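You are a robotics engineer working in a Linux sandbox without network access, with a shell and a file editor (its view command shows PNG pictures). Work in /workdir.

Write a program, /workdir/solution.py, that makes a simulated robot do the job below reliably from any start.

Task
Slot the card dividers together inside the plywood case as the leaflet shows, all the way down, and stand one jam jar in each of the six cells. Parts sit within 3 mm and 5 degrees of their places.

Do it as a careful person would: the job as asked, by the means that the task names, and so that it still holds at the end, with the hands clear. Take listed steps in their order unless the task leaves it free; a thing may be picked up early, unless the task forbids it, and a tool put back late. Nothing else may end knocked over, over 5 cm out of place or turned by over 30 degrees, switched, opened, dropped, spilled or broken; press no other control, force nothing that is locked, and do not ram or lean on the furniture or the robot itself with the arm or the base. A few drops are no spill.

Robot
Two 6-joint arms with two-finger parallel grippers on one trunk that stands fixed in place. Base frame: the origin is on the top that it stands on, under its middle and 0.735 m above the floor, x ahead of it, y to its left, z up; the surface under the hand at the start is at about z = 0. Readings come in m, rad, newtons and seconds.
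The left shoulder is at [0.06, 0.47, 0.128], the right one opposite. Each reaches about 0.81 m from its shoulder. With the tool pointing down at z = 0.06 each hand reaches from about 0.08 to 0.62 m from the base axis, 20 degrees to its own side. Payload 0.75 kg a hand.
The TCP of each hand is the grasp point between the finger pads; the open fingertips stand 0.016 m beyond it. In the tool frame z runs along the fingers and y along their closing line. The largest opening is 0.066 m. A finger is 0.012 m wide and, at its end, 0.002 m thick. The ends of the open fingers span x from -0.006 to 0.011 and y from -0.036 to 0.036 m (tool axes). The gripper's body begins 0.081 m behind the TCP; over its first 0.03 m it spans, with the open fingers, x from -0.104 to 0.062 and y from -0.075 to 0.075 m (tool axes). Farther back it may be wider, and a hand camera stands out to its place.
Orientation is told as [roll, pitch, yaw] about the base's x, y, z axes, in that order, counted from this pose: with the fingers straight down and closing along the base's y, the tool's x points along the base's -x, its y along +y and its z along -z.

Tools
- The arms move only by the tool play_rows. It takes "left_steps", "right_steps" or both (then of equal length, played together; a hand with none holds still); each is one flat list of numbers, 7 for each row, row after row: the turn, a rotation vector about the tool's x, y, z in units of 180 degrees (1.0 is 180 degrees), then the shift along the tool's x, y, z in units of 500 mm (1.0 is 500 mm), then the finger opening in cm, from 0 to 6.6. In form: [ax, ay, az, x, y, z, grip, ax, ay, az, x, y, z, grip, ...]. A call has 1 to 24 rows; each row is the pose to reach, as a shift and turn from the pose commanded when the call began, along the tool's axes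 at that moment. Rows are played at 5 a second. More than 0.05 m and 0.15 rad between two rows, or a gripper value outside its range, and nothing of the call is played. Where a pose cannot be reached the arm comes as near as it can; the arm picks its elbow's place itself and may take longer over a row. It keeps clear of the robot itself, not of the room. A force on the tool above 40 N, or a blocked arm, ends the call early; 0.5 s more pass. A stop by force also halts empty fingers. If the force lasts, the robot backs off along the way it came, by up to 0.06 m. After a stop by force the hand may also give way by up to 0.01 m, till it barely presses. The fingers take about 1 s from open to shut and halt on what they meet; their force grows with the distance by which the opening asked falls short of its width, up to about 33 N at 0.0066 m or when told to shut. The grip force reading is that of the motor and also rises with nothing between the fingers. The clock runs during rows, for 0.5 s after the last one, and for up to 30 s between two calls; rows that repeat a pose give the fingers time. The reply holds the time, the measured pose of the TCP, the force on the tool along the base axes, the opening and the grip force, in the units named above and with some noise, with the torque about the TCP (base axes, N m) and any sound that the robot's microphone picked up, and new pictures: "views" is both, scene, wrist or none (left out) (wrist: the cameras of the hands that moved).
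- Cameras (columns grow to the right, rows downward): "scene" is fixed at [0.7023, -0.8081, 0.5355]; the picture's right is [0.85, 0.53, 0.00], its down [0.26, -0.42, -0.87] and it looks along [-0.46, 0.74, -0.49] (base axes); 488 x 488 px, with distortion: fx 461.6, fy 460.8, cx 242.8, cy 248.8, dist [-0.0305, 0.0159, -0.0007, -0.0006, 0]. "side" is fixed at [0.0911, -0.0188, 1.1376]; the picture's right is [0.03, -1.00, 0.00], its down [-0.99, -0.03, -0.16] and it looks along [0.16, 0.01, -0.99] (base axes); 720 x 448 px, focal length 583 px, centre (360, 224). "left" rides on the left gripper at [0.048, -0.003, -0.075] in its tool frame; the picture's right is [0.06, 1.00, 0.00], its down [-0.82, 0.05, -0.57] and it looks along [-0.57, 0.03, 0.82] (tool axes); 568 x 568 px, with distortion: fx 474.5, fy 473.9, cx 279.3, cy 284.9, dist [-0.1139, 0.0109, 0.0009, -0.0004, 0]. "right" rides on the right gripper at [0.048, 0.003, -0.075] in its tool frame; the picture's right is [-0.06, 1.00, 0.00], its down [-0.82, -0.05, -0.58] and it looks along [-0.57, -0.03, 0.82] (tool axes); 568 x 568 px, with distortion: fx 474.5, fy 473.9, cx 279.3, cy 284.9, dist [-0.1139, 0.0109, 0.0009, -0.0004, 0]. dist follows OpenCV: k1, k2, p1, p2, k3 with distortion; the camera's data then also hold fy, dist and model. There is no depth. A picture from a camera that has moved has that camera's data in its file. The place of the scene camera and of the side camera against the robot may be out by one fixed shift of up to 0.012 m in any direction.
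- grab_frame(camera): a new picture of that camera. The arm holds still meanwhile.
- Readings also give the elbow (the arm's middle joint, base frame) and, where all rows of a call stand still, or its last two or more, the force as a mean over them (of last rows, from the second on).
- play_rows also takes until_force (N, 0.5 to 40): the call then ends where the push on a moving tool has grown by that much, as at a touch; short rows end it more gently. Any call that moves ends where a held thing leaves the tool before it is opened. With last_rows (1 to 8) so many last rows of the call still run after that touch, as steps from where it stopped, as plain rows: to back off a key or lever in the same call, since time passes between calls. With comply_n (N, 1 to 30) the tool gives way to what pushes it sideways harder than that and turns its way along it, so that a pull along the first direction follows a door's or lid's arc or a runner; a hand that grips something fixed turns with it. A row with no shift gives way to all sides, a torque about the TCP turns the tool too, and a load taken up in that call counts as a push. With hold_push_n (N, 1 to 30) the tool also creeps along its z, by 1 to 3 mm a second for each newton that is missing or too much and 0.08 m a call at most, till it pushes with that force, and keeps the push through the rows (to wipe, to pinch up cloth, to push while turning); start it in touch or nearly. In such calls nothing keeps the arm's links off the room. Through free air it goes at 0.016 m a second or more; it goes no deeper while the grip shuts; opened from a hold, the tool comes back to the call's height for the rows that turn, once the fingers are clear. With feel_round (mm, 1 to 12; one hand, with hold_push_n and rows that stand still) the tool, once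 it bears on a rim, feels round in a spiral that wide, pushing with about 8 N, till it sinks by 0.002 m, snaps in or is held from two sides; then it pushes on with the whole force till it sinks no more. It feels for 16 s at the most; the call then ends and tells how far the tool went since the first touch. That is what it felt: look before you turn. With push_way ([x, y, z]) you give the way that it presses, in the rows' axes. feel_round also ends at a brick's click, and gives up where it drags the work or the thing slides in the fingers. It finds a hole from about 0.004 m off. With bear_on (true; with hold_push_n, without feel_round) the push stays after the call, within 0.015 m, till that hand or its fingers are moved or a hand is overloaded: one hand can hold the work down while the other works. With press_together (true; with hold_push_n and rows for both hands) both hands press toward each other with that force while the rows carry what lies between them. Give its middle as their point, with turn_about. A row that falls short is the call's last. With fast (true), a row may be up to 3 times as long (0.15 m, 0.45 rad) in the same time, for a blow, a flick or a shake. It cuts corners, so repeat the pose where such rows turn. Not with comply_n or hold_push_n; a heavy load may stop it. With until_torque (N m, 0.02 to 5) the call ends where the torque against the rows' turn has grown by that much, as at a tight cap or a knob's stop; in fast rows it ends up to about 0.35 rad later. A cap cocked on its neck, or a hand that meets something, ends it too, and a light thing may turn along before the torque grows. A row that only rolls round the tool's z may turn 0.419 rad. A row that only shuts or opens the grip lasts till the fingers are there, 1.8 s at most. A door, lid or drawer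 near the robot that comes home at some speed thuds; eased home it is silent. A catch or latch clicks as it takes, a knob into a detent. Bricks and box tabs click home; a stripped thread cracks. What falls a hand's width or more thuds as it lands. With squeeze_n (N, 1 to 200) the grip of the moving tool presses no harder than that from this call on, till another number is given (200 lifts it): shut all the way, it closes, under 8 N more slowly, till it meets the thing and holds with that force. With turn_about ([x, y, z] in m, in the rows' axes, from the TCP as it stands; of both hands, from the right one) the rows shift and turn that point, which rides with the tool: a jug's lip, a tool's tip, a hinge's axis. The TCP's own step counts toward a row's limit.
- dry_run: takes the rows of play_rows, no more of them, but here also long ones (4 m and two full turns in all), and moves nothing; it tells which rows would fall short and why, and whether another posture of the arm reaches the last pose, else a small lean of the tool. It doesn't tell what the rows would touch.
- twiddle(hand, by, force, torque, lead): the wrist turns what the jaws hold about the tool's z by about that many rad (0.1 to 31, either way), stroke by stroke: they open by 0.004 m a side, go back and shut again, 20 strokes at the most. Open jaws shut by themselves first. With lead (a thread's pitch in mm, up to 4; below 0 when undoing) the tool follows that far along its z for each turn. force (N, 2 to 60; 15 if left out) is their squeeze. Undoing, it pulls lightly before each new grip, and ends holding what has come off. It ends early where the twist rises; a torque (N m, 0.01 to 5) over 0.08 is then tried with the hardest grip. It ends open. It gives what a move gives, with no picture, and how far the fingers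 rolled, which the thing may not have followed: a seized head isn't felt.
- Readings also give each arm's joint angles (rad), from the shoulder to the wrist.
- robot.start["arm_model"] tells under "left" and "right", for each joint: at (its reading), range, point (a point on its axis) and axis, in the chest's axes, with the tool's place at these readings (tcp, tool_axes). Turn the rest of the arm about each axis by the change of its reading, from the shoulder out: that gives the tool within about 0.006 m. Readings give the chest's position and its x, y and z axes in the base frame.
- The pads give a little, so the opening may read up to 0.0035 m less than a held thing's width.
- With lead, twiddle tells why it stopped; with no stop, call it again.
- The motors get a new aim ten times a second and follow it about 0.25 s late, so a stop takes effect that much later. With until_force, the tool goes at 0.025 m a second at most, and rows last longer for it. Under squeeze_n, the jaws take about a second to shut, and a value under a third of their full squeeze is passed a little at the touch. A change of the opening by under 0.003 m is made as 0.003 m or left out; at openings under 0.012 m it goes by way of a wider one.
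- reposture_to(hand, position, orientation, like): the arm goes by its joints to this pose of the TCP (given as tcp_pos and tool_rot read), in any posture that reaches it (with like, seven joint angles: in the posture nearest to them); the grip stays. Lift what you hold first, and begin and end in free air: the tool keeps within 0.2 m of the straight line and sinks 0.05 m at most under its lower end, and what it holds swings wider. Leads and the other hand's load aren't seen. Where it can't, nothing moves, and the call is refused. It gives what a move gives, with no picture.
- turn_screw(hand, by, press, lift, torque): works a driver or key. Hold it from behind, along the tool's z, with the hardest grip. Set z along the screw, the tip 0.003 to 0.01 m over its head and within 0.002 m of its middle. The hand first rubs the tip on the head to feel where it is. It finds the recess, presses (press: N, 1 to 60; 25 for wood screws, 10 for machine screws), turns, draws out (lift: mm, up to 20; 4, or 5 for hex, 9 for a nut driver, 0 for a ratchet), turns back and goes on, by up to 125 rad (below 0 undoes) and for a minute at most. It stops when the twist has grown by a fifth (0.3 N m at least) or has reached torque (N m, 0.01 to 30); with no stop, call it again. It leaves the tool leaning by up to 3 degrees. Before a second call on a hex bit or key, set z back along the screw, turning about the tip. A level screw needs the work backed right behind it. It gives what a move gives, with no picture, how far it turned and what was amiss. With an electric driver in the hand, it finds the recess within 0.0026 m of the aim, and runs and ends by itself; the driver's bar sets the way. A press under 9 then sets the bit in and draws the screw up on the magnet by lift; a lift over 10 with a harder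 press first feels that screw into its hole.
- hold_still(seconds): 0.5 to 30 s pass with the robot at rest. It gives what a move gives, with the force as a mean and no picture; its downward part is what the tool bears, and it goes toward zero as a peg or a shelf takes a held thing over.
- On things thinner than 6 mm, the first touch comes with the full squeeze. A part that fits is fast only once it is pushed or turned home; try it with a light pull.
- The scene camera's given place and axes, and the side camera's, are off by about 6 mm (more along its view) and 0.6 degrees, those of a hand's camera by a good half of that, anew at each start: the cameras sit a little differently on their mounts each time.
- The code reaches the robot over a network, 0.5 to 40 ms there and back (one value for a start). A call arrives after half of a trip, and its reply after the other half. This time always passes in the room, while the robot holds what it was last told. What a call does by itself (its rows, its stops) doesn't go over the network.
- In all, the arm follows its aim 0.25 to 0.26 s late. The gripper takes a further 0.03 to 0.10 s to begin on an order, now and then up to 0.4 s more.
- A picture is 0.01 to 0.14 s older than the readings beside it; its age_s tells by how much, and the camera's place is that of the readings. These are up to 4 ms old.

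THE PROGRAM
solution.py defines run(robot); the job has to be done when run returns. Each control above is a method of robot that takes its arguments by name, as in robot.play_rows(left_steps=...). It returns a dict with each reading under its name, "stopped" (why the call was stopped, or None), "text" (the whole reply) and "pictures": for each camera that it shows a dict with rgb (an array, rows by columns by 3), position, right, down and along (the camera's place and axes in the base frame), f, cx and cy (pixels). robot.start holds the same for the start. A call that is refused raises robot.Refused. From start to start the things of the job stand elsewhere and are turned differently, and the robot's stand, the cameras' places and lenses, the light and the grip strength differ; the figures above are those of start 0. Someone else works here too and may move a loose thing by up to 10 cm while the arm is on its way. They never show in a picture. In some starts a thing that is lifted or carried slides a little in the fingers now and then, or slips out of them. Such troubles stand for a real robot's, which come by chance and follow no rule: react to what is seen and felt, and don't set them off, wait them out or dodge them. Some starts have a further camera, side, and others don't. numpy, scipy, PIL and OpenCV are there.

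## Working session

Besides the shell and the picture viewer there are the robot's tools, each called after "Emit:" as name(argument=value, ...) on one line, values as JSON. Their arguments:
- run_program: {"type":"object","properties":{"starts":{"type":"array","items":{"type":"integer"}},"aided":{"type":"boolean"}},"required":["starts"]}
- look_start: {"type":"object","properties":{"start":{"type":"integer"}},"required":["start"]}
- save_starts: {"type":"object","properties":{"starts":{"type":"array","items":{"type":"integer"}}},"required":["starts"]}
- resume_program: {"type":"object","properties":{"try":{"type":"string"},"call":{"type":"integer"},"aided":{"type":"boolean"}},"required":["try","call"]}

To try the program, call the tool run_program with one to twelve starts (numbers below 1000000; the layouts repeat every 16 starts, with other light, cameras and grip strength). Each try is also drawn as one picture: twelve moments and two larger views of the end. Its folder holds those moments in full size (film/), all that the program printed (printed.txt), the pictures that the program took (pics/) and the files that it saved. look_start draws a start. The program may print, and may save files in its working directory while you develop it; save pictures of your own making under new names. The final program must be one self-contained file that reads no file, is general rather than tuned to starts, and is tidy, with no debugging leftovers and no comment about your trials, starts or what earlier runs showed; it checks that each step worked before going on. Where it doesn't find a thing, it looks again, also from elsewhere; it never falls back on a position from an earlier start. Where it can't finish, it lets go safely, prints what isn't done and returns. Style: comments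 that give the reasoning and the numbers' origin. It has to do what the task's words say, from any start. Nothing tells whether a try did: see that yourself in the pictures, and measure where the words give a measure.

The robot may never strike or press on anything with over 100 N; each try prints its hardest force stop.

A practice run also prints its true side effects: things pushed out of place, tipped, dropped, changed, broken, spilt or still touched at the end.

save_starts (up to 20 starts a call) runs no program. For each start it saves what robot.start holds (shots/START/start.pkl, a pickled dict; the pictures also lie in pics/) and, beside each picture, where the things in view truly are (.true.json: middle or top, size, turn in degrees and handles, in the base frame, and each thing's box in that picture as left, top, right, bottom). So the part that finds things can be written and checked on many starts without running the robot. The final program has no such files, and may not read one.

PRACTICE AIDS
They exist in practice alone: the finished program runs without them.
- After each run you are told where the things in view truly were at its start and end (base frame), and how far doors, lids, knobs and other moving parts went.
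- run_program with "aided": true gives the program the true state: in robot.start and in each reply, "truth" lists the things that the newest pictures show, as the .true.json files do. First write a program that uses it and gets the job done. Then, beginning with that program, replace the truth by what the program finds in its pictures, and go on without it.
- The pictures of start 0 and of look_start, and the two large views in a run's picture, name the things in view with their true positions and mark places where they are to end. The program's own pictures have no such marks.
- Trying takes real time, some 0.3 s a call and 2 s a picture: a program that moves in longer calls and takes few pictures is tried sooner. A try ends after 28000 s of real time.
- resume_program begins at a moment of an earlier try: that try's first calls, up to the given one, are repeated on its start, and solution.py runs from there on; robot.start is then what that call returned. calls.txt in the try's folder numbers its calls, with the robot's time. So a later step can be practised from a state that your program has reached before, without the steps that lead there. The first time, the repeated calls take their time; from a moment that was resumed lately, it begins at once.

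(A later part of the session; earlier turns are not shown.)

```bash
        shift, angle = goal[:3, 3] - start[:3, 3], unstep(inv(start) @ goal)[3:]
        count = int(max(np.linalg.norm(shift) / stride, np.linalg.norm(angle) / 0.06)) + 1
        return self.follow([pose(start[:3, :3] @ turn(s * angle), start[:3, 3] + s * shift)
                            for s in eased(count)], learn)

    def arc(self, start, goal, parts):
        """Poses on the way between two: round the waist, and never rolling through the roll's stop."""
        ends = []
        for T in (start, goal):
            x, y = T[:2, 3] - self.shoulder[:2]
            roll, pitch, yaw = Rotation.from_matrix(T[:3, :3] @ FINGERS_DOWN).as_euler("xyz")
            q = self.solve(T)[0]
            yaw = q[0] - q[5] + wrap(yaw - q[0] + q[5])
            ends.append(np.array([np.hypot(x, y), np.arctan2(y, x), T[2, 3], yaw, -pitch, roll]))
        for s in parts:
            out, bearing, z, *angles = ends[0] + s * (ends[1] - ends[0])
            yield pose(tool_axes(*angles), (*(self.shoulder[:2] + out * np.array([np.cos(bearing), np.sin(bearing)])), z))

    def swing(self, goal, stride=0.03):
        start = self.pose()
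        angle = np.abs(self.solve(goal)[0] - self.solve(start)[0]).max()
        count = int(max(np.linalg.norm(goal[:3, 3] - start[:3, 3]) / stride, angle / (3.3 * stride))) + 2
        return self.follow(list(self.arc(start, goal, eased(count))))

    def miss(self, goal, points):
        """The farthest that some points of the tool lie from their aim, sideways; height counts half."""
        return np.linalg.norm((carry(self.pose(), points) - carry(goal, points)) * (1, 1, 0.4), axis=1).max()

    def settle(self, goal, points, within=0.0009):
        """Nudges the joints till the points are that near their aim."""
        for _ in range(7):
            if self.miss(goal, points) < within:
                break
            if not self.line(goal):
                return False
        return True

    def set_grip(self, width):
        self.grip = width
        return self.play([self.command] * 3)


def eased(count):
    """Fractions of a way, with a soft start and end so that the arm doesn't ring."""
    if count == 1:
        return np.ones(1)
    steps = np.r_[0.3, 0.7, np.ones(count - 1), 0.6, 0.25]
    return np.cumsum(steps) / steps.sum()


E
cat > src/p5_eyes.py <<'E'
# ---------------------------------------------------------------- looking

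class Eyes:
    """Takes pictures and keeps the things' poses up to date."""

    def __init__(self, robot, belief, arms):
        self.robot, self.belief, self.arms, self.things = robot, belief, arms, []

    def shoot(self, *arms):
        # A picture is up to 0.14 s older than the readings, so the arms first come to rest.
        reply = self.robot.hold_still(seconds=0.6)
        for arm in self.arms:
            arm.take(reply)
        return [self.view(arm, self.robot.grab_frame(camera=arm.side)["pictures"][arm.side]) for arm in arms]

    def view(self, arm, picture):
        view, hands = View(picture, arm), []
        for each in self.arms:
            shape = Shape()
            for part in hand_parts(each.width)[:4 if each is arm else None]:
                shape.hull(part)
            hands.append((shape.finish(), inv(arm.camera()) @ each.pose()))
        # The fingers are 0.09 m from the camera, so its seat's doubt moves them by many pixels.
        seat = np.sqrt(np.diag(self.belief.covariance)[self.belief.blocks[arm]][6:8].max())
        view.blank_out(hands, 8 + seat * view.f[0] / 0.09)
        return view

    def riders(self, thing):
        return [t for t in self.things if t.holder is thing]

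    def parts(self, thing):
        """A rack is told by its dividers as much as by itself."""
        riders = self.riders(thing) if "rack" in thing.name else []
        return [(thing.shape, np.eye(4))] + [(t.shape, t.local) for t in riders]

    def fit(self, view, thing, at=None, spread=None):
        """Fits the thing to the picture, from where it is believed to be or else from a pose."""
        camera, parts = view.arm.camera(), self.parts(thing)
        family = [(thing.shape, np.eye(4))] + [(t.shape, t.local) for t in self.riders(thing)]
        others = [(t.shape, t.pose()) for t in self.things
                  if t.local is not None and t is not thing and t.holder is not thing]
        at = thing.pose() if at is None else at

        def marks_at(seen):
            # On the table a thing stays upright: there it is the camera that is taken to be off.
            eye = at @ inv(seen) if thing.holder is None else camera
            return Marks(view, parts, seen, eye, others + [(shape, eye @ seen @ T) for shape, T in family])

        return align(marks_at, inv(camera) @ at, self.belief.spread(view, thing) if spread is None else spread)


E
cat > dev/build.py <<'E'
import sys,glob
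parts=sorted(glob.glob('/workdir/src/p*.py'))
s=''.join(open(p).read() for p in parts)
open('/workdir/dev/lib.py','w').write(s)
extra=''.join(open(p).read() for p in sys.argv[1:])
open('/workdir/solution.py','w').write((s+extra).rstrip()+'\n')
E
python3 dev/build.py
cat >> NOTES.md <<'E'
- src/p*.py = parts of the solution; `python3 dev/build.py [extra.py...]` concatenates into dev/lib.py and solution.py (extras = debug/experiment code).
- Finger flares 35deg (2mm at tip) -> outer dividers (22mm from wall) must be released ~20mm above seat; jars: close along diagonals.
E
cat > dev/util.py <<'E'
import sys,pickle,time; sys.path.insert(0,'/workdir/dev')
from lib import *
np.set_printoptions(linewidth=200,suppress=True,precision=2)
class Fake:
    def __init__(s,start): s.start=start
def setup(start):
    r=Fake(start); b=Belief(); L,R=Arm(r,b,'left'),Arm(r,b,'right'); L.other,R.other=R,L
    return b,{'left':L,'right':R},Eyes(r,b,[L,R])
def draw(view,fits,sc=1.5,label=''):
    im=view.rgb.copy(); im[~view.free]=im[~view.free]//2+np.array([0,0,50],np.uint8)
    im=cv2.resize(im,None,fx=sc,fy=sc,interpolation=cv2.INTER_CUBIC)
    for f in fits:
        if f is None: continue
        seen,m=f[:2]
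        for u,o,g in zip(view.pixels(carry(seen,m.points)),m.found,m.agreeing(seen)):
            cv2.circle(im,tuple(np.rint(((u+.5)*sc-.5)*8).astype(int).tolist()),int(7*sc),(0,255,0) if g else (255,255,0) if o else (255,0,0),-1,cv2.LINE_AA,3)
    im=np.ascontiguousarray(np.rot90(im,2)); cv2.putText(im,label,(5,20),0,0.6,(255,0,255),2); return im
def sheet(ims,k,path='/workdir/dev/v.png'):
    ims=list(ims)
    while len(ims)%k: ims.append(ims[0]*0)
    cv2.imwrite(path,np.vstack([np.hstack(ims[i:i+k]) for i in range(0,len(ims),k)])[...,::-1])
E
cat > dev/t7.py <<'E'
from util import *
import lib
def calib(run,st,verbose=True,shape=None):
    log=pickle.load(open(f'runs/{run}/log.pkl','rb')); t=log[0][1]
    b,A,eyes=setup(pickle.load(open(f'shots/{st%16}/start.pkl','rb')))
    case=Thing(b,'case',shape or case_shape()); eyes.things.append(case); case.put(None,upright(*t['centre'][:2],np.radians(t['yaw'])),on_table(.01,.03))
    L=[l for l in log[1:] if l[0]!='go']; out=[]
    for side in A:
        l=[l for l in L if l[1]==side][0]; p=l[2]['pictures'][side]; A[side].take(l[3])
        A[side].seat=inv(A[side].read)@pose(Rotation.from_matrix(np.c_[p['right'],p['down'],p['along']]).as_matrix(),p['position'])
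    L=L[0::3]+L[1::3]+L[2::3]
    for l in L:
        arm=A[l[1]]
        for a in A.values(): a.take(l[3])
        v=eyes.view(arm,l[2]['pictures'][l[1]]); t0=time.time()
        f=eyes.fit(v,case); q=f[1].agreeing(f[0]).mean(); how=''
        if q<0.7:
            for x,y,yaw in candidates(v,arm.camera(),eyes.parts(case),case.pose()[:2,3],0.07,heading(case.pose())+np.arange(-.15,.16,.05),3,0.004):
                g=eyes.fit(v,case,upright(x,y,yaw),b.spread(v,case))
                if g and g[1].agreeing(g[0]).mean()>q+.05: f=g; q=g[1].agreeing(g[0]).mean(); how='searched'
        s=b.surprise(v,case,*f); pred=b.relative(v,case)[0]; e=unstep(inv(pred)@f[0])
        if verbose: print(l[0],len(f[1]),'q %.2f surprise %.1f'%(q,s),e[:3]*1000,np.degrees(e[3:]),how,'%.2f'%(time.time()-t0))
        if q>0.55: b.fuse(v,case,f[1])
        out.append((l,v,f,q,s))
    for a in A.values(): print(a.side,np.degrees(a.state[:6]),a.state[6:9]*1000,np.degrees(a.state[9:12]),'sd',np.sqrt(np.diag(b.covariance)[b.blocks[a]])[:12]*1000)
    print(case.pose()[:3,3]*1000,np.degrees(heading(case.pose())),t)
    return b,A,eyes,case,out
if __name__=='__main__':
    b,A,eyes,case,out=calib('004_start6',6,False)
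    print(np.array([o[3] for o in out])); print(np.round([o[4] for o in out]))
    sheet([draw(o[1],[o[2]],1,'%s %.2f'%(o[0][0],o[3])) for o in sorted(out,key=lambda o:o[3])[:12:2]],3)
E
time python3 dev/t7.py
```

```text
left [ 0.64 -0.17 -0.29 -2.83  1.42 -0.3 ] [2.44 0.07 1.49] [-0.25 -0.28 -0.21] sd [0.69 0.98 1.36 0.52 1.03 5.12 0.3  0.21 0.27 0.53 2.89 4.05]
right [ 0.28  0.38 -0.56 -2.71  4.58  1.95] [-5.57 -1.92 -0.73] [-0.1   0.13  0.21] sd [0.66 1.   1.25 0.55 1.05 5.06 0.32 0.23 0.29 0.65 2.89 4.05]
[301.74  24.57   0.25] -85.79301284262654 {'name': 'plywood jar case', 'centre': [0.308, 0.028, 0.05], 'size': [0.248, 0.186, 0.099], 'yaw': -85.0, 'tilt': 0, 'foot_top_z': [0.0, 0.099]}
[0.89 0.89 0.92 0.9  0.71 0.85 0.93 0.91 0.84 0.88 0.86 0.9  0.91 0.93 0.91 0.79 0.89 0.85 0.63 0.9  0.89 0.88 0.85 0.88 0.89 0.85 0.89 0.9  0.72 0.82 0.9  0.9  0.84 0.86 0.88 0.89 0.84 0.93 0.9
 0.9  0.93 0.89 0.71 0.91 0.88 0.88 0.92 0.88 0.86 0.84 0.88 0.85 0.74 0.88 0.85 0.92 0.85 0.88 0.88 0.86 0.87 0.9  0.88 0.89 0.84 0.84 0.66 0.9  0.82 0.85 0.93 0.87]
[2. 1. 3. 2. 5. 1. 3. 0. 3. 0. 1. 0. 5. 4. 2. 4. 2. 4. 7. 1. 4. 6. 3. 3. 1. 0. 2. 1. 2. 1. 2. 0. 2. 1. 2. 1. 2. 0. 2. 4. 7. 2. 4. 1. 4. 7. 2. 1. 1. 0. 1. 2. 1. 2. 1. 0. 1. 1. 1. 0. 1. 1. 3. 2. 6. 2.
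 1. 1. 3. 4. 2. 2.]
real	0m5.139s
user	0m9.274s
sys	0m0.483s
```

```bash
cd /workdir && ls src dev runs && wc -l src/*.py && cat src/p0_head.py src/p1_shapes.py
```

```text
dev:
base0.py
build.py
ex1.py
ex2.py
ex3.py
lib.py
scenes.png
show.py
sides.png
summ.py
t1.py
t2.py
t3.py
t4.py
t5.py
t6.py
t7.py
util.py
v.png
views.pkl
vis0.py

runs:
002_start0
003_start3
004_start27
004_start6
004_start9
005_start9

src:
p0_head.py
p1_shapes.py
p2_vision.py
p3_world.py
p4_arm.py
p5_eyes.py
   82 src/p0_head.py
  159 src/p1_shapes.py
  225 src/p2_vision.py
   89 src/p3_world.py
  209 src/p4_arm.py
   51 src/p5_eyes.py
  815 total
"""Slot the card dividers together in the plywood case and stand a jam jar in each cell.

The leaflet's order: three long dividers, slots up, into the guides on the case's end walls;
four cross dividers, slots down, across them; then the six jars.

The lead-ins leave about 4 mm for error, while the arms' readings are off by degrees. So the
program fits edge models of the things to the hand cameras' pictures, and one Kalman filter
estimates the things' places together with each arm's joint offsets and camera seat.
Lengths are in m and angles in rad throughout.
"""
import itertools

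import cv2
import numpy as np
from scipy.spatial import ConvexHull
from scipy.spatial.transform import Rotation


class Trouble(Exception):
    """A step did not work out."""


# ---------------------------------------------------------------- poses (4 x 4 matrices)

X, Y, Z = np.eye(3)
FINGERS_DOWN = np.diag([-1.0, 1.0, -1.0])    # the tool's axes at roll = pitch = yaw = 0


def pose(R=np.eye(3), p=(0, 0, 0)):
    T = np.eye(4)
    T[:3, :3], T[:3, 3] = R, p
    return T


def inv(T):
    return pose(T[:3, :3].T, -T[:3, :3].T @ T[:3, 3])


def turn(vector):
    return cv2.Rodrigues(np.asarray(vector, float))[0]


def carry(T, points):
    return points @ T[:3, :3].T + T[:3, 3]


def upright(x, y, yaw=0.0, z=0.0):
    return pose(turn(yaw * Z), (x, y, z))


def raised(T, dz):
    return pose(p=dz * Z) @ T


def heading(T):
    return np.arctan2(T[1, 0], T[0, 0])


def wrap(angle):
    return (angle + np.pi) % (2 * np.pi) - np.pi


def step(v):
    """The pose for a six-vector of shift and turn."""
    return pose(turn(v[3:]), v[:3])


def unstep(T):
    return np.r_[T[:3, 3], Rotation.from_matrix(T[:3, :3]).as_rotvec()]


def adjoint(T):
    """Takes a small shift and turn from the axes of T to those that T is given in."""
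    R = T[:3, :3]
    return np.block([[R, np.cross(T[:3, 3], R.T).T], [np.zeros((3, 3)), R]])


def tool_axes(yaw, lean=0.0, roll=0.0):
    """The robot's roll, pitch, yaw. A positive lean points the fingers away from the camera."""
    return turn(yaw * Z) @ turn(-lean * Y) @ turn(roll * X) @ FINGERS_DOWN


# ---------------------------------------------------------------- what the things look like

# Sizes as measured in close-up pictures. Each thing's origin is the middle of its underside.
CASE_X, CASE_Y, RIM = 0.124, 0.093, 0.099    # half length, half width, height
PLY = 0.009                                  # walls and floor
PITCH = 0.062                                # of guides, slots and cells
GUIDE_TOP = 0.085
CARD_H, CARD_T = 0.066, 0.003
RACK_PITCH, RACK_FLOOR, RACK_TOP = 0.036, 0.008, 0.024
JAR_R, LID_R, JAR_H, LID_H = 0.027, 0.0255, 0.088, 0.014

# Colours of lit top faces. Only their ratios count, so a camera's colour cast drops out.
TABLE, WOOD, GUIDE, RACK = (90, 105, 128), (215, 168, 112), (125, 80, 48), (90, 58, 42)
BROWN, WHITE, GOLD, JAM = (170, 122, 80), (210, 200, 185), (190, 145, 40), (70, 30, 50)


class Shape:
    """A rigid thing made of convex pieces and upright drums, each of one colour."""

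    def __init__(self):
        self.pieces, self.drums, self.edges, self.corners = [], [], [], []

    def hull(self, points, colour=(0, 0, 0)):
        planes = ConvexHull(points).equations
        planes = planes[np.unique(planes.round(6) + 0.0, axis=0, return_index=True)[1]]
        self.pieces.append((planes, colour))
        self.corners.append(np.asarray(points, float))

    def prism(self, outline, axis, ends, colour, edged=True):
        points = np.array([np.insert(np.array(outline, float), axis, e, axis=1) for e in ends])
        self.hull(points.reshape(-1, 3), colour)
        if edged:
            for a, b in zip(points.transpose(1, 0, 2), np.roll(points, 1, 1).transpose(1, 0, 2)):
                self.edges += [(a[0], b[0]), (a[1], b[1]), (a[0], a[1])]

    def box(self, xs, ys, zs, colour, edged=True):
        outline = [(xs[0], ys[0]), (xs[1], ys[0]), (xs[1], ys[1]), (xs[0], ys[1])]
        self.prism(outline, 2, zs, colour, edged)

    def drum(self, radius, low, high, colour, rings, sides=True):
        """rings: the heights at which its round edges show sharply."""
        self.drums.append((radius, low, high, colour, sides))
        self.corners.append(np.array(list(itertools.product((-radius, radius), (-radius, radius), (low, high)))))
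        for z, a in itertools.product(rings, np.arange(24) * np.pi / 12):
            out, along = turn(a * Z).T[:2] * radius
            self.edges.append((out + z * Z - 0.13 * along, out + z * Z + 0.13 * along))

    def finish(self):
        points = np.concatenate(self.corners)
        self.low, self.high = points.min(0), points.max(0)
        self.edges = np.array(self.edges).reshape(-1, 2, 3)
        if self.pieces:
            most = max(len(p) for p, _ in self.pieces)
            self.planes = np.array([np.resize(p, (most, 4)) for p, _ in self.pieces])
            self.colours = np.array([c for _, c in self.pieces], float)
        return self

    def outline(self, eye):
        """Its edges, with the drums' flanks as they are seen from the eye."""
        flanks = []
        for radius, low, high, _, sides in self.drums:
            if sides and np.hypot(*eye[:2]) > 1.2 * radius:
                for sign in (-1, 1):
                    a = np.arctan2(eye[1], eye[0]) + sign * np.arccos(radius / np.hypot(*eye[:2]))
                    flanks.append([(radius * np.cos(a), radius * np.sin(a), z) for z in (low, high)])
        return np.concatenate([self.edges, np.reshape(flanks, (-1, 2, 3))])

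    def hit(self, eye, rays):
        """For each ray: where it meets the thing (inf if not), and the normal and colour there."""
        reach, normal, colour = np.full(len(rays), np.inf), np.zeros(rays.shape), np.zeros(rays.shape)
        rays = np.where(np.abs(rays) < 1e-12, 1e-12, rays)
        a, b = (self.low - eye) / rays, (self.high - eye) / rays
        near = np.flatnonzero(np.maximum(np.minimum(a, b).max(1), 0) < np.maximum(a, b).min(1))
        rays, every = rays[near], np.arange(len(near))

        def keep(t, n, c):
            first = t < reach[near]
            reach[near[first]], normal[near[first]] = t[first], n[first]
            colour[near[first]] = np.broadcast_to(c, n.shape)[first]

        if self.pieces and len(near):
            normals = self.planes[..., :3]
            slope = (rays @ normals.reshape(-1, 3).T).reshape(len(rays), *normals.shape[:2])
            t = -(self.planes[..., 3] + normals @ eye + 1e-5) / np.where(slope == 0, 1e-12, slope)
            entries = np.where(slope < 0, t, -np.inf)
            entry = entries.max(2)
            entry[(entry > np.where(slope >= 0, t, np.inf).min(2)) | (entry < 0)] = np.inf
            piece = entry.argmin(1)
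            keep(entry[every, piece], normals[piece, entries[every, piece].argmax(1)], self.colours[piece])
        for radius, low, high, paint, _ in self.drums:
            square, mid = (rays[:, :2] ** 2).sum(1), -rays[:, :2] @ eye[:2]
            root = mid ** 2 - square * (eye[:2] @ eye[:2] - (radius - 5e-5) ** 2)
            half = np.sqrt(np.maximum(root, 0))
            ends = np.sort((np.array([low, high]) - eye[2]) / rays[:, 2:], axis=1)
            flank = (mid - half) / square
            t = np.maximum(flank, ends[:, 0])
            n = np.where((flank > ends[:, 0])[:, None], (eye + t[:, None] * rays) * (1, 1, 0) / radius, Z)
            keep(np.where((root > 0) & (t > 0) & (t < np.minimum((mid + half) / square, ends[:, 1])), t, np.inf),
                 n, paint)
        return reach, normal, colour


def case_shape(L=CASE_X, W=CASE_Y, H=RIM, t=PLY, fl=PLY, pitch=PITCH, slot=0.0023, rib=0.0082, mouth=0.0063, deep=0.008, top=GUIDE_TOP, throat=0.0745, foot=0.0):
    shape = Shape()
    shape.box((-L, L), (-W, W), (foot, fl), WOOD)
    for s in (-1, 1):
        shape.box((-L, L), (s * (W - t), s * W), (foot, H), WOOD)
        shape.box((s * (L - t), s * L), (t - W, W - t), (foot, H), WOOD)
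        for y, side in itertools.product((-pitch, 0, pitch), (-1, 1)):
            outline = [(slot, fl), (rib, fl), (rib, top), (mouth, top), (slot, throat)]
            shape.prism([(y + side * a, z) for a, z in outline], 0, (s * (L - t - deep), s * (L - t)), GUIDE)
        for y in (-pitch, 0, pitch):    # the wall between two ribs lies in their shade
            shape.box((s * (L - t - 1e-4), s * (L - t)), (y - slot, y + slot), (fl, top), GUIDE, False)
    return shape.finish()


def card_shape(L, slots, colour, slots_up, H=CARD_H, t=CARD_T / 2, pitch=PITCH, slot=0.002, mouth=0.005, md=0.007, depth=0.033, cx=0.003, cz=0.003, bx=0.003, bz=0.003):
    shape, root = Shape(), H - depth
    xs = (np.arange(slots) - (slots - 1) / 2) * pitch
    rising = [[(-L, root), (-L, H - cz), (cx - L, H)]] + [[(x + slot, root), (x + slot, H - md), (x + mouth, H)] for x in xs]
    teeth = [a + [(-x, z) for x, z in b[::-1]] for a, b in zip(rising, rising[::-1])]
    spine = [(bx - L, 0), (L - bx, 0), (L, bz), (L, root), (-L, root), (-L, bz)]
    for outline in teeth + [spine]:
        shape.prism([(x, z if slots_up else H - z) for x, z in outline], 1, (-t, t), colour)
    return shape.finish()


def rack_shape(L, cards, end=0.022, slot=0.002, fl=RACK_FLOOR, top=RACK_TOP, pitch=RACK_PITCH):
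    shape, ys = Shape(), (np.arange(cards) - (cards - 1) / 2) * pitch
    shape.box((-L, L), (ys[0] - end, ys[-1] + end), (0, fl), RACK)
    for a, b in zip([ys[0] - end, *(ys + slot)], [*(ys - slot), ys[-1] + end]):
        shape.box((-L, L), (a, b), (fl, top), RACK)
    return shape.finish()


def jar_shape(r=JAR_R, lid=LID_R, H=JAR_H, lh=LID_H, foot=0.002, neck=0.066):
    shape = Shape()
    shape.drum(r, foot, neck, JAM, [foot])
    shape.drum(lid - 0.002, neck, H - lh, JAM, [], False)
    shape.drum(lid, H - lh, H, GOLD, [H - lh, H])
    return shape.finish()


def block(xs, ys, zs):
    return np.array(list(itertools.product(xs, ys, zs)), float)


def hand_parts(opening):
    """The hand as corners of convex parts in the tool's axes. A finger is 2 mm thick at its
    tip and flares out by 35 degrees; the body's spans are those of the robot's data sheet."""
    finger = np.r_[block((-0.006, 0.006), (0, 0.002), (0.016,)), block((-0.033, 0.008), (0.006, 0.03), (-0.044,)),
                   [(0.006, 0.031, -0.024)]]
    bracket = block((-0.033, 0.008), (0.012, 0.062), (-0.024, -0.08))
    parts = [(part + opening / 2 * Y) * (1, side, 1) for part in (finger, bracket) for side in (-1, 1)]
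    return parts + [block((-0.04, 0.025), (-0.075, 0.075), (-0.078, -0.115)),      # rail
                    block((-0.112, -0.04), (-0.024, 0.024), (-0.083, -0.14)),      # housing in front
                    block((-0.04, 0.04), (-0.035, 0.035), (-0.115, -0.23))]        # wrist
```

```bash
cd /workdir && cat src/p2_vision.py src/p3_world.py
```

```text
# ---------------------------------------------------------------- matching shapes to pictures

class View:
    """One picture of a hand camera. Points are in the camera's axes (right, down, along)."""

    def __init__(self, picture, arm):
        self.arm, self.rgb = arm, picture["rgb"]
        self.f = np.array([picture["f"], picture.get("fy", picture["f"])])
        self.centre = np.array([picture["cx"], picture["cy"]])
        self.dist = np.array(picture.get("dist", np.zeros(5)), float)
        self.image = cv2.GaussianBlur(self.rgb.astype(np.float32), (0, 0), 0.8)    # evens the grain
        self.size = np.array(self.rgb.shape[1::-1])
        self.free = np.ones(self.rgb.shape[:2], bool)

    def pixels(self, points):
        depth = np.maximum(points[..., 2], 1e-3)
        x, y = points[..., 0] / depth, points[..., 1] / depth
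        k1, k2, p1, p2 = self.dist[:4]
        rr = np.minimum(x * x + y * y, 2.0)    # the polynomial holds no farther out
        g = 1 + rr * (k1 + rr * k2)
        return self.centre + self.f * np.stack([x * g + 2 * p1 * x * y + p2 * (rr + 2 * x * x),
                                                y * g + p1 * (rr + 2 * y * y) + 2 * p2 * x * y], -1)

    def rays(self, pixels):
        rays = np.ones(pixels.shape[:-1] + (3,))
        rays[..., :2] = (pixels - self.centre) / self.f
        for _ in range(5):
            rays[..., :2] += (pixels - self.pixels(rays)) / self.f
        return rays

    def colours(self, pixels, image=None):
        grid = pixels.astype(np.float32)
        return cv2.remap(self.image if image is None else image, grid[..., 0], grid[..., 1],
                         cv2.INTER_LINEAR, borderMode=cv2.BORDER_REPLICATE)

    def shows(self, pixels):
        inside = ((pixels > 4) & (pixels < self.size - 5)).all(-1)
        u, v = np.moveaxis((pixels * inside[..., None]).astype(int), -1, 0)
        return inside & self.free[v, u]

    def blank_out(self, hands, margin):
        """Marks what the hands hide; hands are (shape, pose in the camera's axes)."""
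        grid = np.stack(np.meshgrid(*[np.arange(3.5, n, 8) for n in self.size]), -1)
        rays = self.rays(grid).reshape(-1, 3)
        hidden = np.any([np.isfinite(shape.hit(inv(T)[:3, 3], rays @ T[:3, :3])[0]) for shape, T in hands], 0)
        hidden = cv2.resize(hidden.reshape(grid.shape[:2]).astype(np.uint8), None, fx=8, fy=8,
                            interpolation=cv2.INTER_NEAREST)
        hidden = cv2.resize(hidden, tuple(map(int, self.size)), interpolation=cv2.INTER_NEAREST)
        self.free = cv2.distanceTransform(1 - hidden, cv2.DIST_L2, 3) > margin

    def slopes(self, points, normals):
        """Pixels moved along the normals for a small shift and turn of the points."""
        shift = np.stack([((self.pixels(points + 1e-6 * e) - self.pixels(points)) * normals).sum(1)
                          for e in (X, Y, Z)], 1) * 1e6
        return np.c_[shift, np.cross(points, shift)]


def cast(scene, camera, rays):
    """Depth and expected colour along a camera's rays. The light comes mainly from above:
    upright faces show a little over half as bright as level ones."""
    eye, rays = camera[:3, 3], rays @ camera[:3, :3].T
    depth = eye[2] / np.maximum(-rays[:, 2], 1e-3)
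    colour = np.tile(np.array(TABLE, float), (len(rays), 1))
    for shape, T in scene:
        R = T[:3, :3]
        reach, normal, paint = shape.hit((eye - T[:3, 3]) @ R, rays @ R)
        first = reach < depth
        depth[first] = reach[first]
        colour[first] = paint[first] * (0.58 + 0.42 * np.maximum(normal[first] @ R[2], 0))[:, None]
    return depth, colour


class Marks:
    """Points on the edges that some shapes should show in a picture, 7 pixels apart.

    parts: (shape, pose) in the axes of what is tracked; seen: these axes in the camera's;
    camera and scene, in the base frame, tell what hides an edge and what lies behind it.
    """

    def __init__(self, view, parts, seen, camera, scene):
        self.view = view
        edges = np.concatenate([carry(seen @ T, shape.outline(inv(seen @ T)[:3, 3])) for shape, T in parts])
        start, along = edges[:, 0], edges[:, 1] - edges[:, 0]
        middle = start + along / 2
        length = np.linalg.norm(np.cross(along, middle), axis=1) / np.maximum((middle ** 2).sum(1), 0.005)
        count = np.clip(np.rint(length * view.f[0] / 7).astype(int), 1, 90) * (length * view.f[0] > 4)
        edge = np.repeat(np.arange(len(edges)), count)
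        part = (np.arange(len(edge)) - (np.cumsum(count) - count)[edge] + 0.5) / count[edge]
        points = start[edge] + along[edge] * part[:, None]
        keep = np.flatnonzero((points[:, 2] > 0.03) & view.shows(view.pixels(points)))
        keep = keep[(1 - cast(scene, camera, points[keep])[0]) * points[keep, 2] < 0.0004]
        at = view.pixels(points[keep])
        tangent = view.pixels(points[keep] + 1e-3 * along[edge[keep]]) - at
        normal = tangent[:, ::-1] * (-1, 1) / (np.linalg.norm(tangent, axis=1, keepdims=True) + 1e-12)
        ahead, behind = (cast(scene, camera, view.rays(at + s * 1.5 * normal))[1] for s in (1, -1))
        contrast = np.log(ahead / behind)
        strength = np.linalg.norm(contrast, axis=1)
        clear = strength > 0.4    # fainter edges change their sign with the light
        self.edge, self.part = edge[keep[clear]], part[keep[clear]]
        self.points = carry(inv(seen), points[keep[clear]])
        self.normals, self.contrast = normal[clear], contrast[clear] / strength[clear, None]

    def __len__(self):
        return len(self.points)

    def profiles(self, seen, reach):
        """How much the colour changes the expected way, at half-pixel steps across each edge."""
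        offsets = np.arange(-2 * int(reach) - 3, 2 * int(reach) + 4) / 2
        at = self.view.pixels(carry(seen, self.points))
        line = at[:, None] + offsets[:, None] * self.normals[:, None]
        tangent = (self.normals[:, ::-1] * (1, -1))[:, None]
        colour = sum(self.view.colours(line + k * tangent) for k in (-1.5, 0, 1.5)) / 3
        change, level = colour[:, 4:] - colour[:, :-4], cv2.blur(colour, (9, 1))[:, 2:-2] + 12
        # The edge lies where the plain change peaks; its strength is the change over the brightness.
        plain = (change / level.mean(1, keepdims=True) * self.contrast[:, None]).sum(2)
        strength = (change / level * self.contrast[:, None]).sum(2) * self.view.shows(line[:, 2:-2])
        return at, offsets[2:-2], plain, strength

    def match(self, seen, reach):
        """Pairs each point with the likeliest edge within reach pixels."""
        at, offsets, plain, strength = self.profiles(seen, reach)
        before, here, after = plain[:, :-2], plain[:, 1:-1], plain[:, 2:]
        peak = (here >= before) & (here > after) & (strength[:, 1:-1] > 0.07)    # above the wood's grain
        merit = peak * np.sqrt(np.abs(strength[:, 1:-1])) * np.exp(-0.7 * (offsets[1:-1] / reach) ** 2)
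        best = np.arange(len(at)), merit.argmax(1)
        fine = 0.25 * (before - after)[best] / np.minimum((before - 2 * here + after)[best], -1e-9)
        self.found = merit[best] > 0
        self.targets = at + (self.found * (offsets[1:-1][best[1]] + fine))[:, None] * self.normals

    def misses(self, seen):
        return ((self.targets - self.view.pixels(carry(seen, self.points))) * self.normals).sum(1)

    def noise(self, seen):
        """Half a pixel, and a quarter of a millimetre for rounded edges."""
        return np.hypot(0.5, 0.00025 * self.view.f[0] / carry(seen, self.points)[:, 2])

    def weigh(self, seen, slack=1.5):
        # Neighbours on an edge share their error, so ten of them count as one measurement.
        noise = self.noise(seen)
        self.weights = self.found / noise ** 2 / 10 / (1 + (self.misses(seen) / noise / slack) ** 2)

    def normal_equations(self, seen):
        slopes = self.view.slopes(carry(seen, self.points), self.normals)
        return slopes.T @ (slopes * self.weights[:, None]), slopes.T @ (self.weights * self.misses(seen))

    def agreeing(self, seen):
        return self.found & (np.abs(self.misses(seen)) < 2 * self.noise(seen))


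def align(marks_at, seen, spread):
    """Moves a thing's pose in the camera's axes till its edges lie on the picture's.

    spread is the covariance of the first guess. Random trials within it, drawn ever closer
    round the best ones, keep the fit from settling on a neighbouring, parallel edge.
    Returns the pose and its marks, or None if too little of the thing is in view.
    """
    marks, guess, rng = marks_at(seen), seen, np.random.default_rng(0)
    if len(marks) < 12:
        return None
    stiffness = np.linalg.inv(spread)
    slopes = marks.view.slopes(carry(seen, marks.points), marks.normals)
    searched = np.linalg.inv(stiffness + slopes.T @ slopes / len(marks) / 6.0 ** 2)    # 6 pixels at most
    blur = np.sqrt(np.mean((slopes @ searched * slopes).sum(1)))
    if blur > 1:
        _, offsets, _, strength = marks.profiles(seen, min(4 * blur + 3, 36))
        strength, mean = np.clip(strength, -0.1, 0.25).astype(np.float32), np.zeros(6)
        for shrink in (1.3, 0.7, 0.4, 0.2, 0.1):
            trials = mean + shrink * rng.standard_normal((600, 6)) @ np.linalg.cholesky(searched).T
            trials[0] = mean
            soft = cv2.GaussianBlur(strength, (0, 1), max(0.6 * shrink * blur, 1))
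            column = np.clip(np.rint(2 * (trials @ slopes.T - offsets[0])).astype(int), 0, len(offsets) - 1)
            score = soft[np.arange(len(marks)), column].sum(1) - 0.1 * (trials @ stiffness * trials).sum(1)
            mean = trials[score.argmax()]
        seen = step(mean) @ seen
    for reach in ((6, 4, 3) if blur > 3 else (4, 3)):
        if blur > 1 or reach == 3:
            marks = marks_at(seen)
            if len(marks) < 12:
                return None
        marks.match(seen, reach)
        for _ in range(3):
            marks.weigh(seen, reach / 2)
            information, pull = marks.normal_equations(seen)
            away = unstep(seen @ inv(guess))
            seen = step(np.linalg.solve(information + stiffness, pull - stiffness @ away)) @ seen
    return seen, marks


def candidates(view, camera, parts, middle, radius, yaws, count, blur):
    """Likely (x, y, yaw) of an upright thing within radius of middle, the best first.

    The picture is laid flat at the height of the thing's top, where its top faces show in their
    true size, and brighter in red than the blue table and the shaded faces round them.
    """
    cell = 0.002
    top = max(carry(T, shape.high)[2] for shape, T in parts)
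    half = int(max(np.hypot(*carry(T, np.array([s.low, s.high]))[:, :2].T).max() for s, T in parts) / cell) + 8
    ticks = np.arange(-half - int(radius / cell), half + int(radius / cell) + 1) * cell
    xs, ys = np.meshgrid(middle[0] + ticks, middle[1] + ticks)
    points = carry(inv(camera), np.stack([xs, ys, np.full(xs.shape, top)], -1))
    at = view.pixels(points)
    shown = cv2.erode((view.shows(at) & (points[..., 2] > 0.03)).astype(np.uint8), np.ones((3, 3), np.uint8))

    def gradient(image):
        image = cv2.GaussianBlur(image, (0, 0), 0.7)
        return np.stack([cv2.Sobel(image, cv2.CV_32F, 1, 0), cv2.Sobel(image, cv2.CV_32F, 0, 1)], -1) / 8

    red = gradient(view.colours(at, np.log(cv2.GaussianBlur(view.image[..., 0], (0, 0), 1.0) + 12)))
    red *= (shown / np.hypot(np.linalg.norm(red, axis=2), 0.08))[..., None]    # strong edges count alike
    red = cv2.GaussianBlur(red, (0, 0), blur / cell)
    grid = np.stack(np.meshgrid(*[np.arange(-half, half + 1) * cell] * 2), -1).reshape(-1, 2)
    rays, eye = np.c_[grid, np.full(len(grid), -10.0)], np.array([0, 0, top + 10.0])
    face = np.any([shape.hit(carry(inv(T), eye), rays @ T[:3, :3])[0] < 1.0001 for shape, T in parts], 0)
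    face = face.reshape(2 * half + 1, -1).astype(np.float32)
    best = which = None
    for yaw in yaws:
        turned = cv2.warpAffine(face, cv2.getRotationMatrix2D((half, half), -np.degrees(yaw), 1), face.shape)
        score = cv2.matchTemplate(red, gradient(turned), cv2.TM_CCORR)
        which = np.full(score.shape, yaw) if best is None else np.where(score > best, yaw, which)
        best = score if best is None else np.maximum(score, best)
    rows, columns = np.nonzero((best == cv2.dilate(best, np.ones((9, 9), np.uint8))) & (best > 0.25 * best.max()))
    order = np.argsort(-best[rows, columns])[:count]
    return [(xs[0, c + half], ys[r + half, 0], which[r, c]) for r, c in zip(rows[order], columns[order])]


# ---------------------------------------------------------------- the estimate of where all is

class Belief:
    """Kalman filter over the errors of all poses and calibrations. Each owner has a block of it,
    a pose() or more, and nudge() to take up a correction."""

    def __init__(self):
        self.covariance, self.blocks = np.zeros((0, 0)), {}

    def reset(self, owner, sigmas):
        if owner not in self.blocks:
            self.blocks[owner] = slice(len(self.covariance), len(self.covariance) + len(sigmas))
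            self.covariance = np.pad(self.covariance, (0, len(sigmas)))
        self.fade(self.blocks[owner], 0, sigmas)

    def fade(self, block, kept, sigmas):
        self.covariance[block] *= kept
        self.covariance[:, block] *= kept
        self.covariance[block, block] += np.diag(np.square(sigmas))

    def loosen(self, owner, sigmas):
        self.fade(self.blocks[owner], 1, sigmas)

    def effects(self, owner, columns):
        """6 x n matrix: how the state's errors shift and turn something, in the base frame."""
        matrix = np.zeros((6, len(self.covariance)))
        matrix[:, self.blocks[owner]] = columns
        return matrix

    def relative(self, view, thing):
        """The thing's pose in the camera's axes, and how the state's errors move it there."""
        back = inv(view.arm.camera())
        return back @ thing.pose(), adjoint(back) @ (thing.effects() - view.arm.effects(camera=True))

    def spread(self, view, thing):
        effects = self.relative(view, thing)[1]
        return effects @ self.covariance @ effects.T + 1e-12 * np.eye(6)

    def surprise(self, view, thing, seen, marks):
        """Squared Mahalanobis distance of a fitted pose from the expected one."""
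        away = unstep(seen @ inv(self.relative(view, thing)[0]))
        information = marks.normal_equations(seen)[0]
        return away @ information @ np.linalg.solve(np.eye(6) + self.spread(view, thing) @ information, away)

    def fuse(self, view, thing, marks):
        total = np.zeros(len(self.covariance))
        for _ in range(3):    # iterated, since the first corrections are far from linear
            seen, effects = self.relative(view, thing)
            information, pull = marks.normal_equations(seen)
            shared = self.covariance @ effects.T
            gain = shared @ np.linalg.inv(np.eye(6) + information @ effects @ shared)
            change = gain @ (pull + information @ effects @ total) - total
            for owner, block in self.blocks.items():
                owner.nudge(change[block])
            total += change
        self.covariance -= gain @ information @ shared.T
        self.covariance = (self.covariance + self.covariance.T) / 2


def sigmas(shift, turns):
    return np.r_[np.broadcast_to(shift, 3), np.broadcast_to(turns, 3)]


def on_table(shift, yaw):
    return sigmas((shift, shift, 0.0002), (0.0005, 0.0005, yaw))


class Thing:
    """A thing of the job. It rides on its holder: the table (None), another thing, or an arm."""

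    def __init__(self, belief, name, shape):
        self.belief, self.name, self.shape = belief, name, shape
        self.holder = self.local = None

    def put(self, holder, local, doubt):
        self.holder, self.local = holder, local
        self.belief.reset(self, doubt)

    def pose(self):
        return self.local if self.holder is None else self.holder.pose() @ self.local

    def effects(self):
        own = self.belief.effects(self, adjoint(self.pose()))
        return own if self.holder is None else own + self.holder.effects()

    def nudge(self, change):
        self.local = self.local @ step(change)
```

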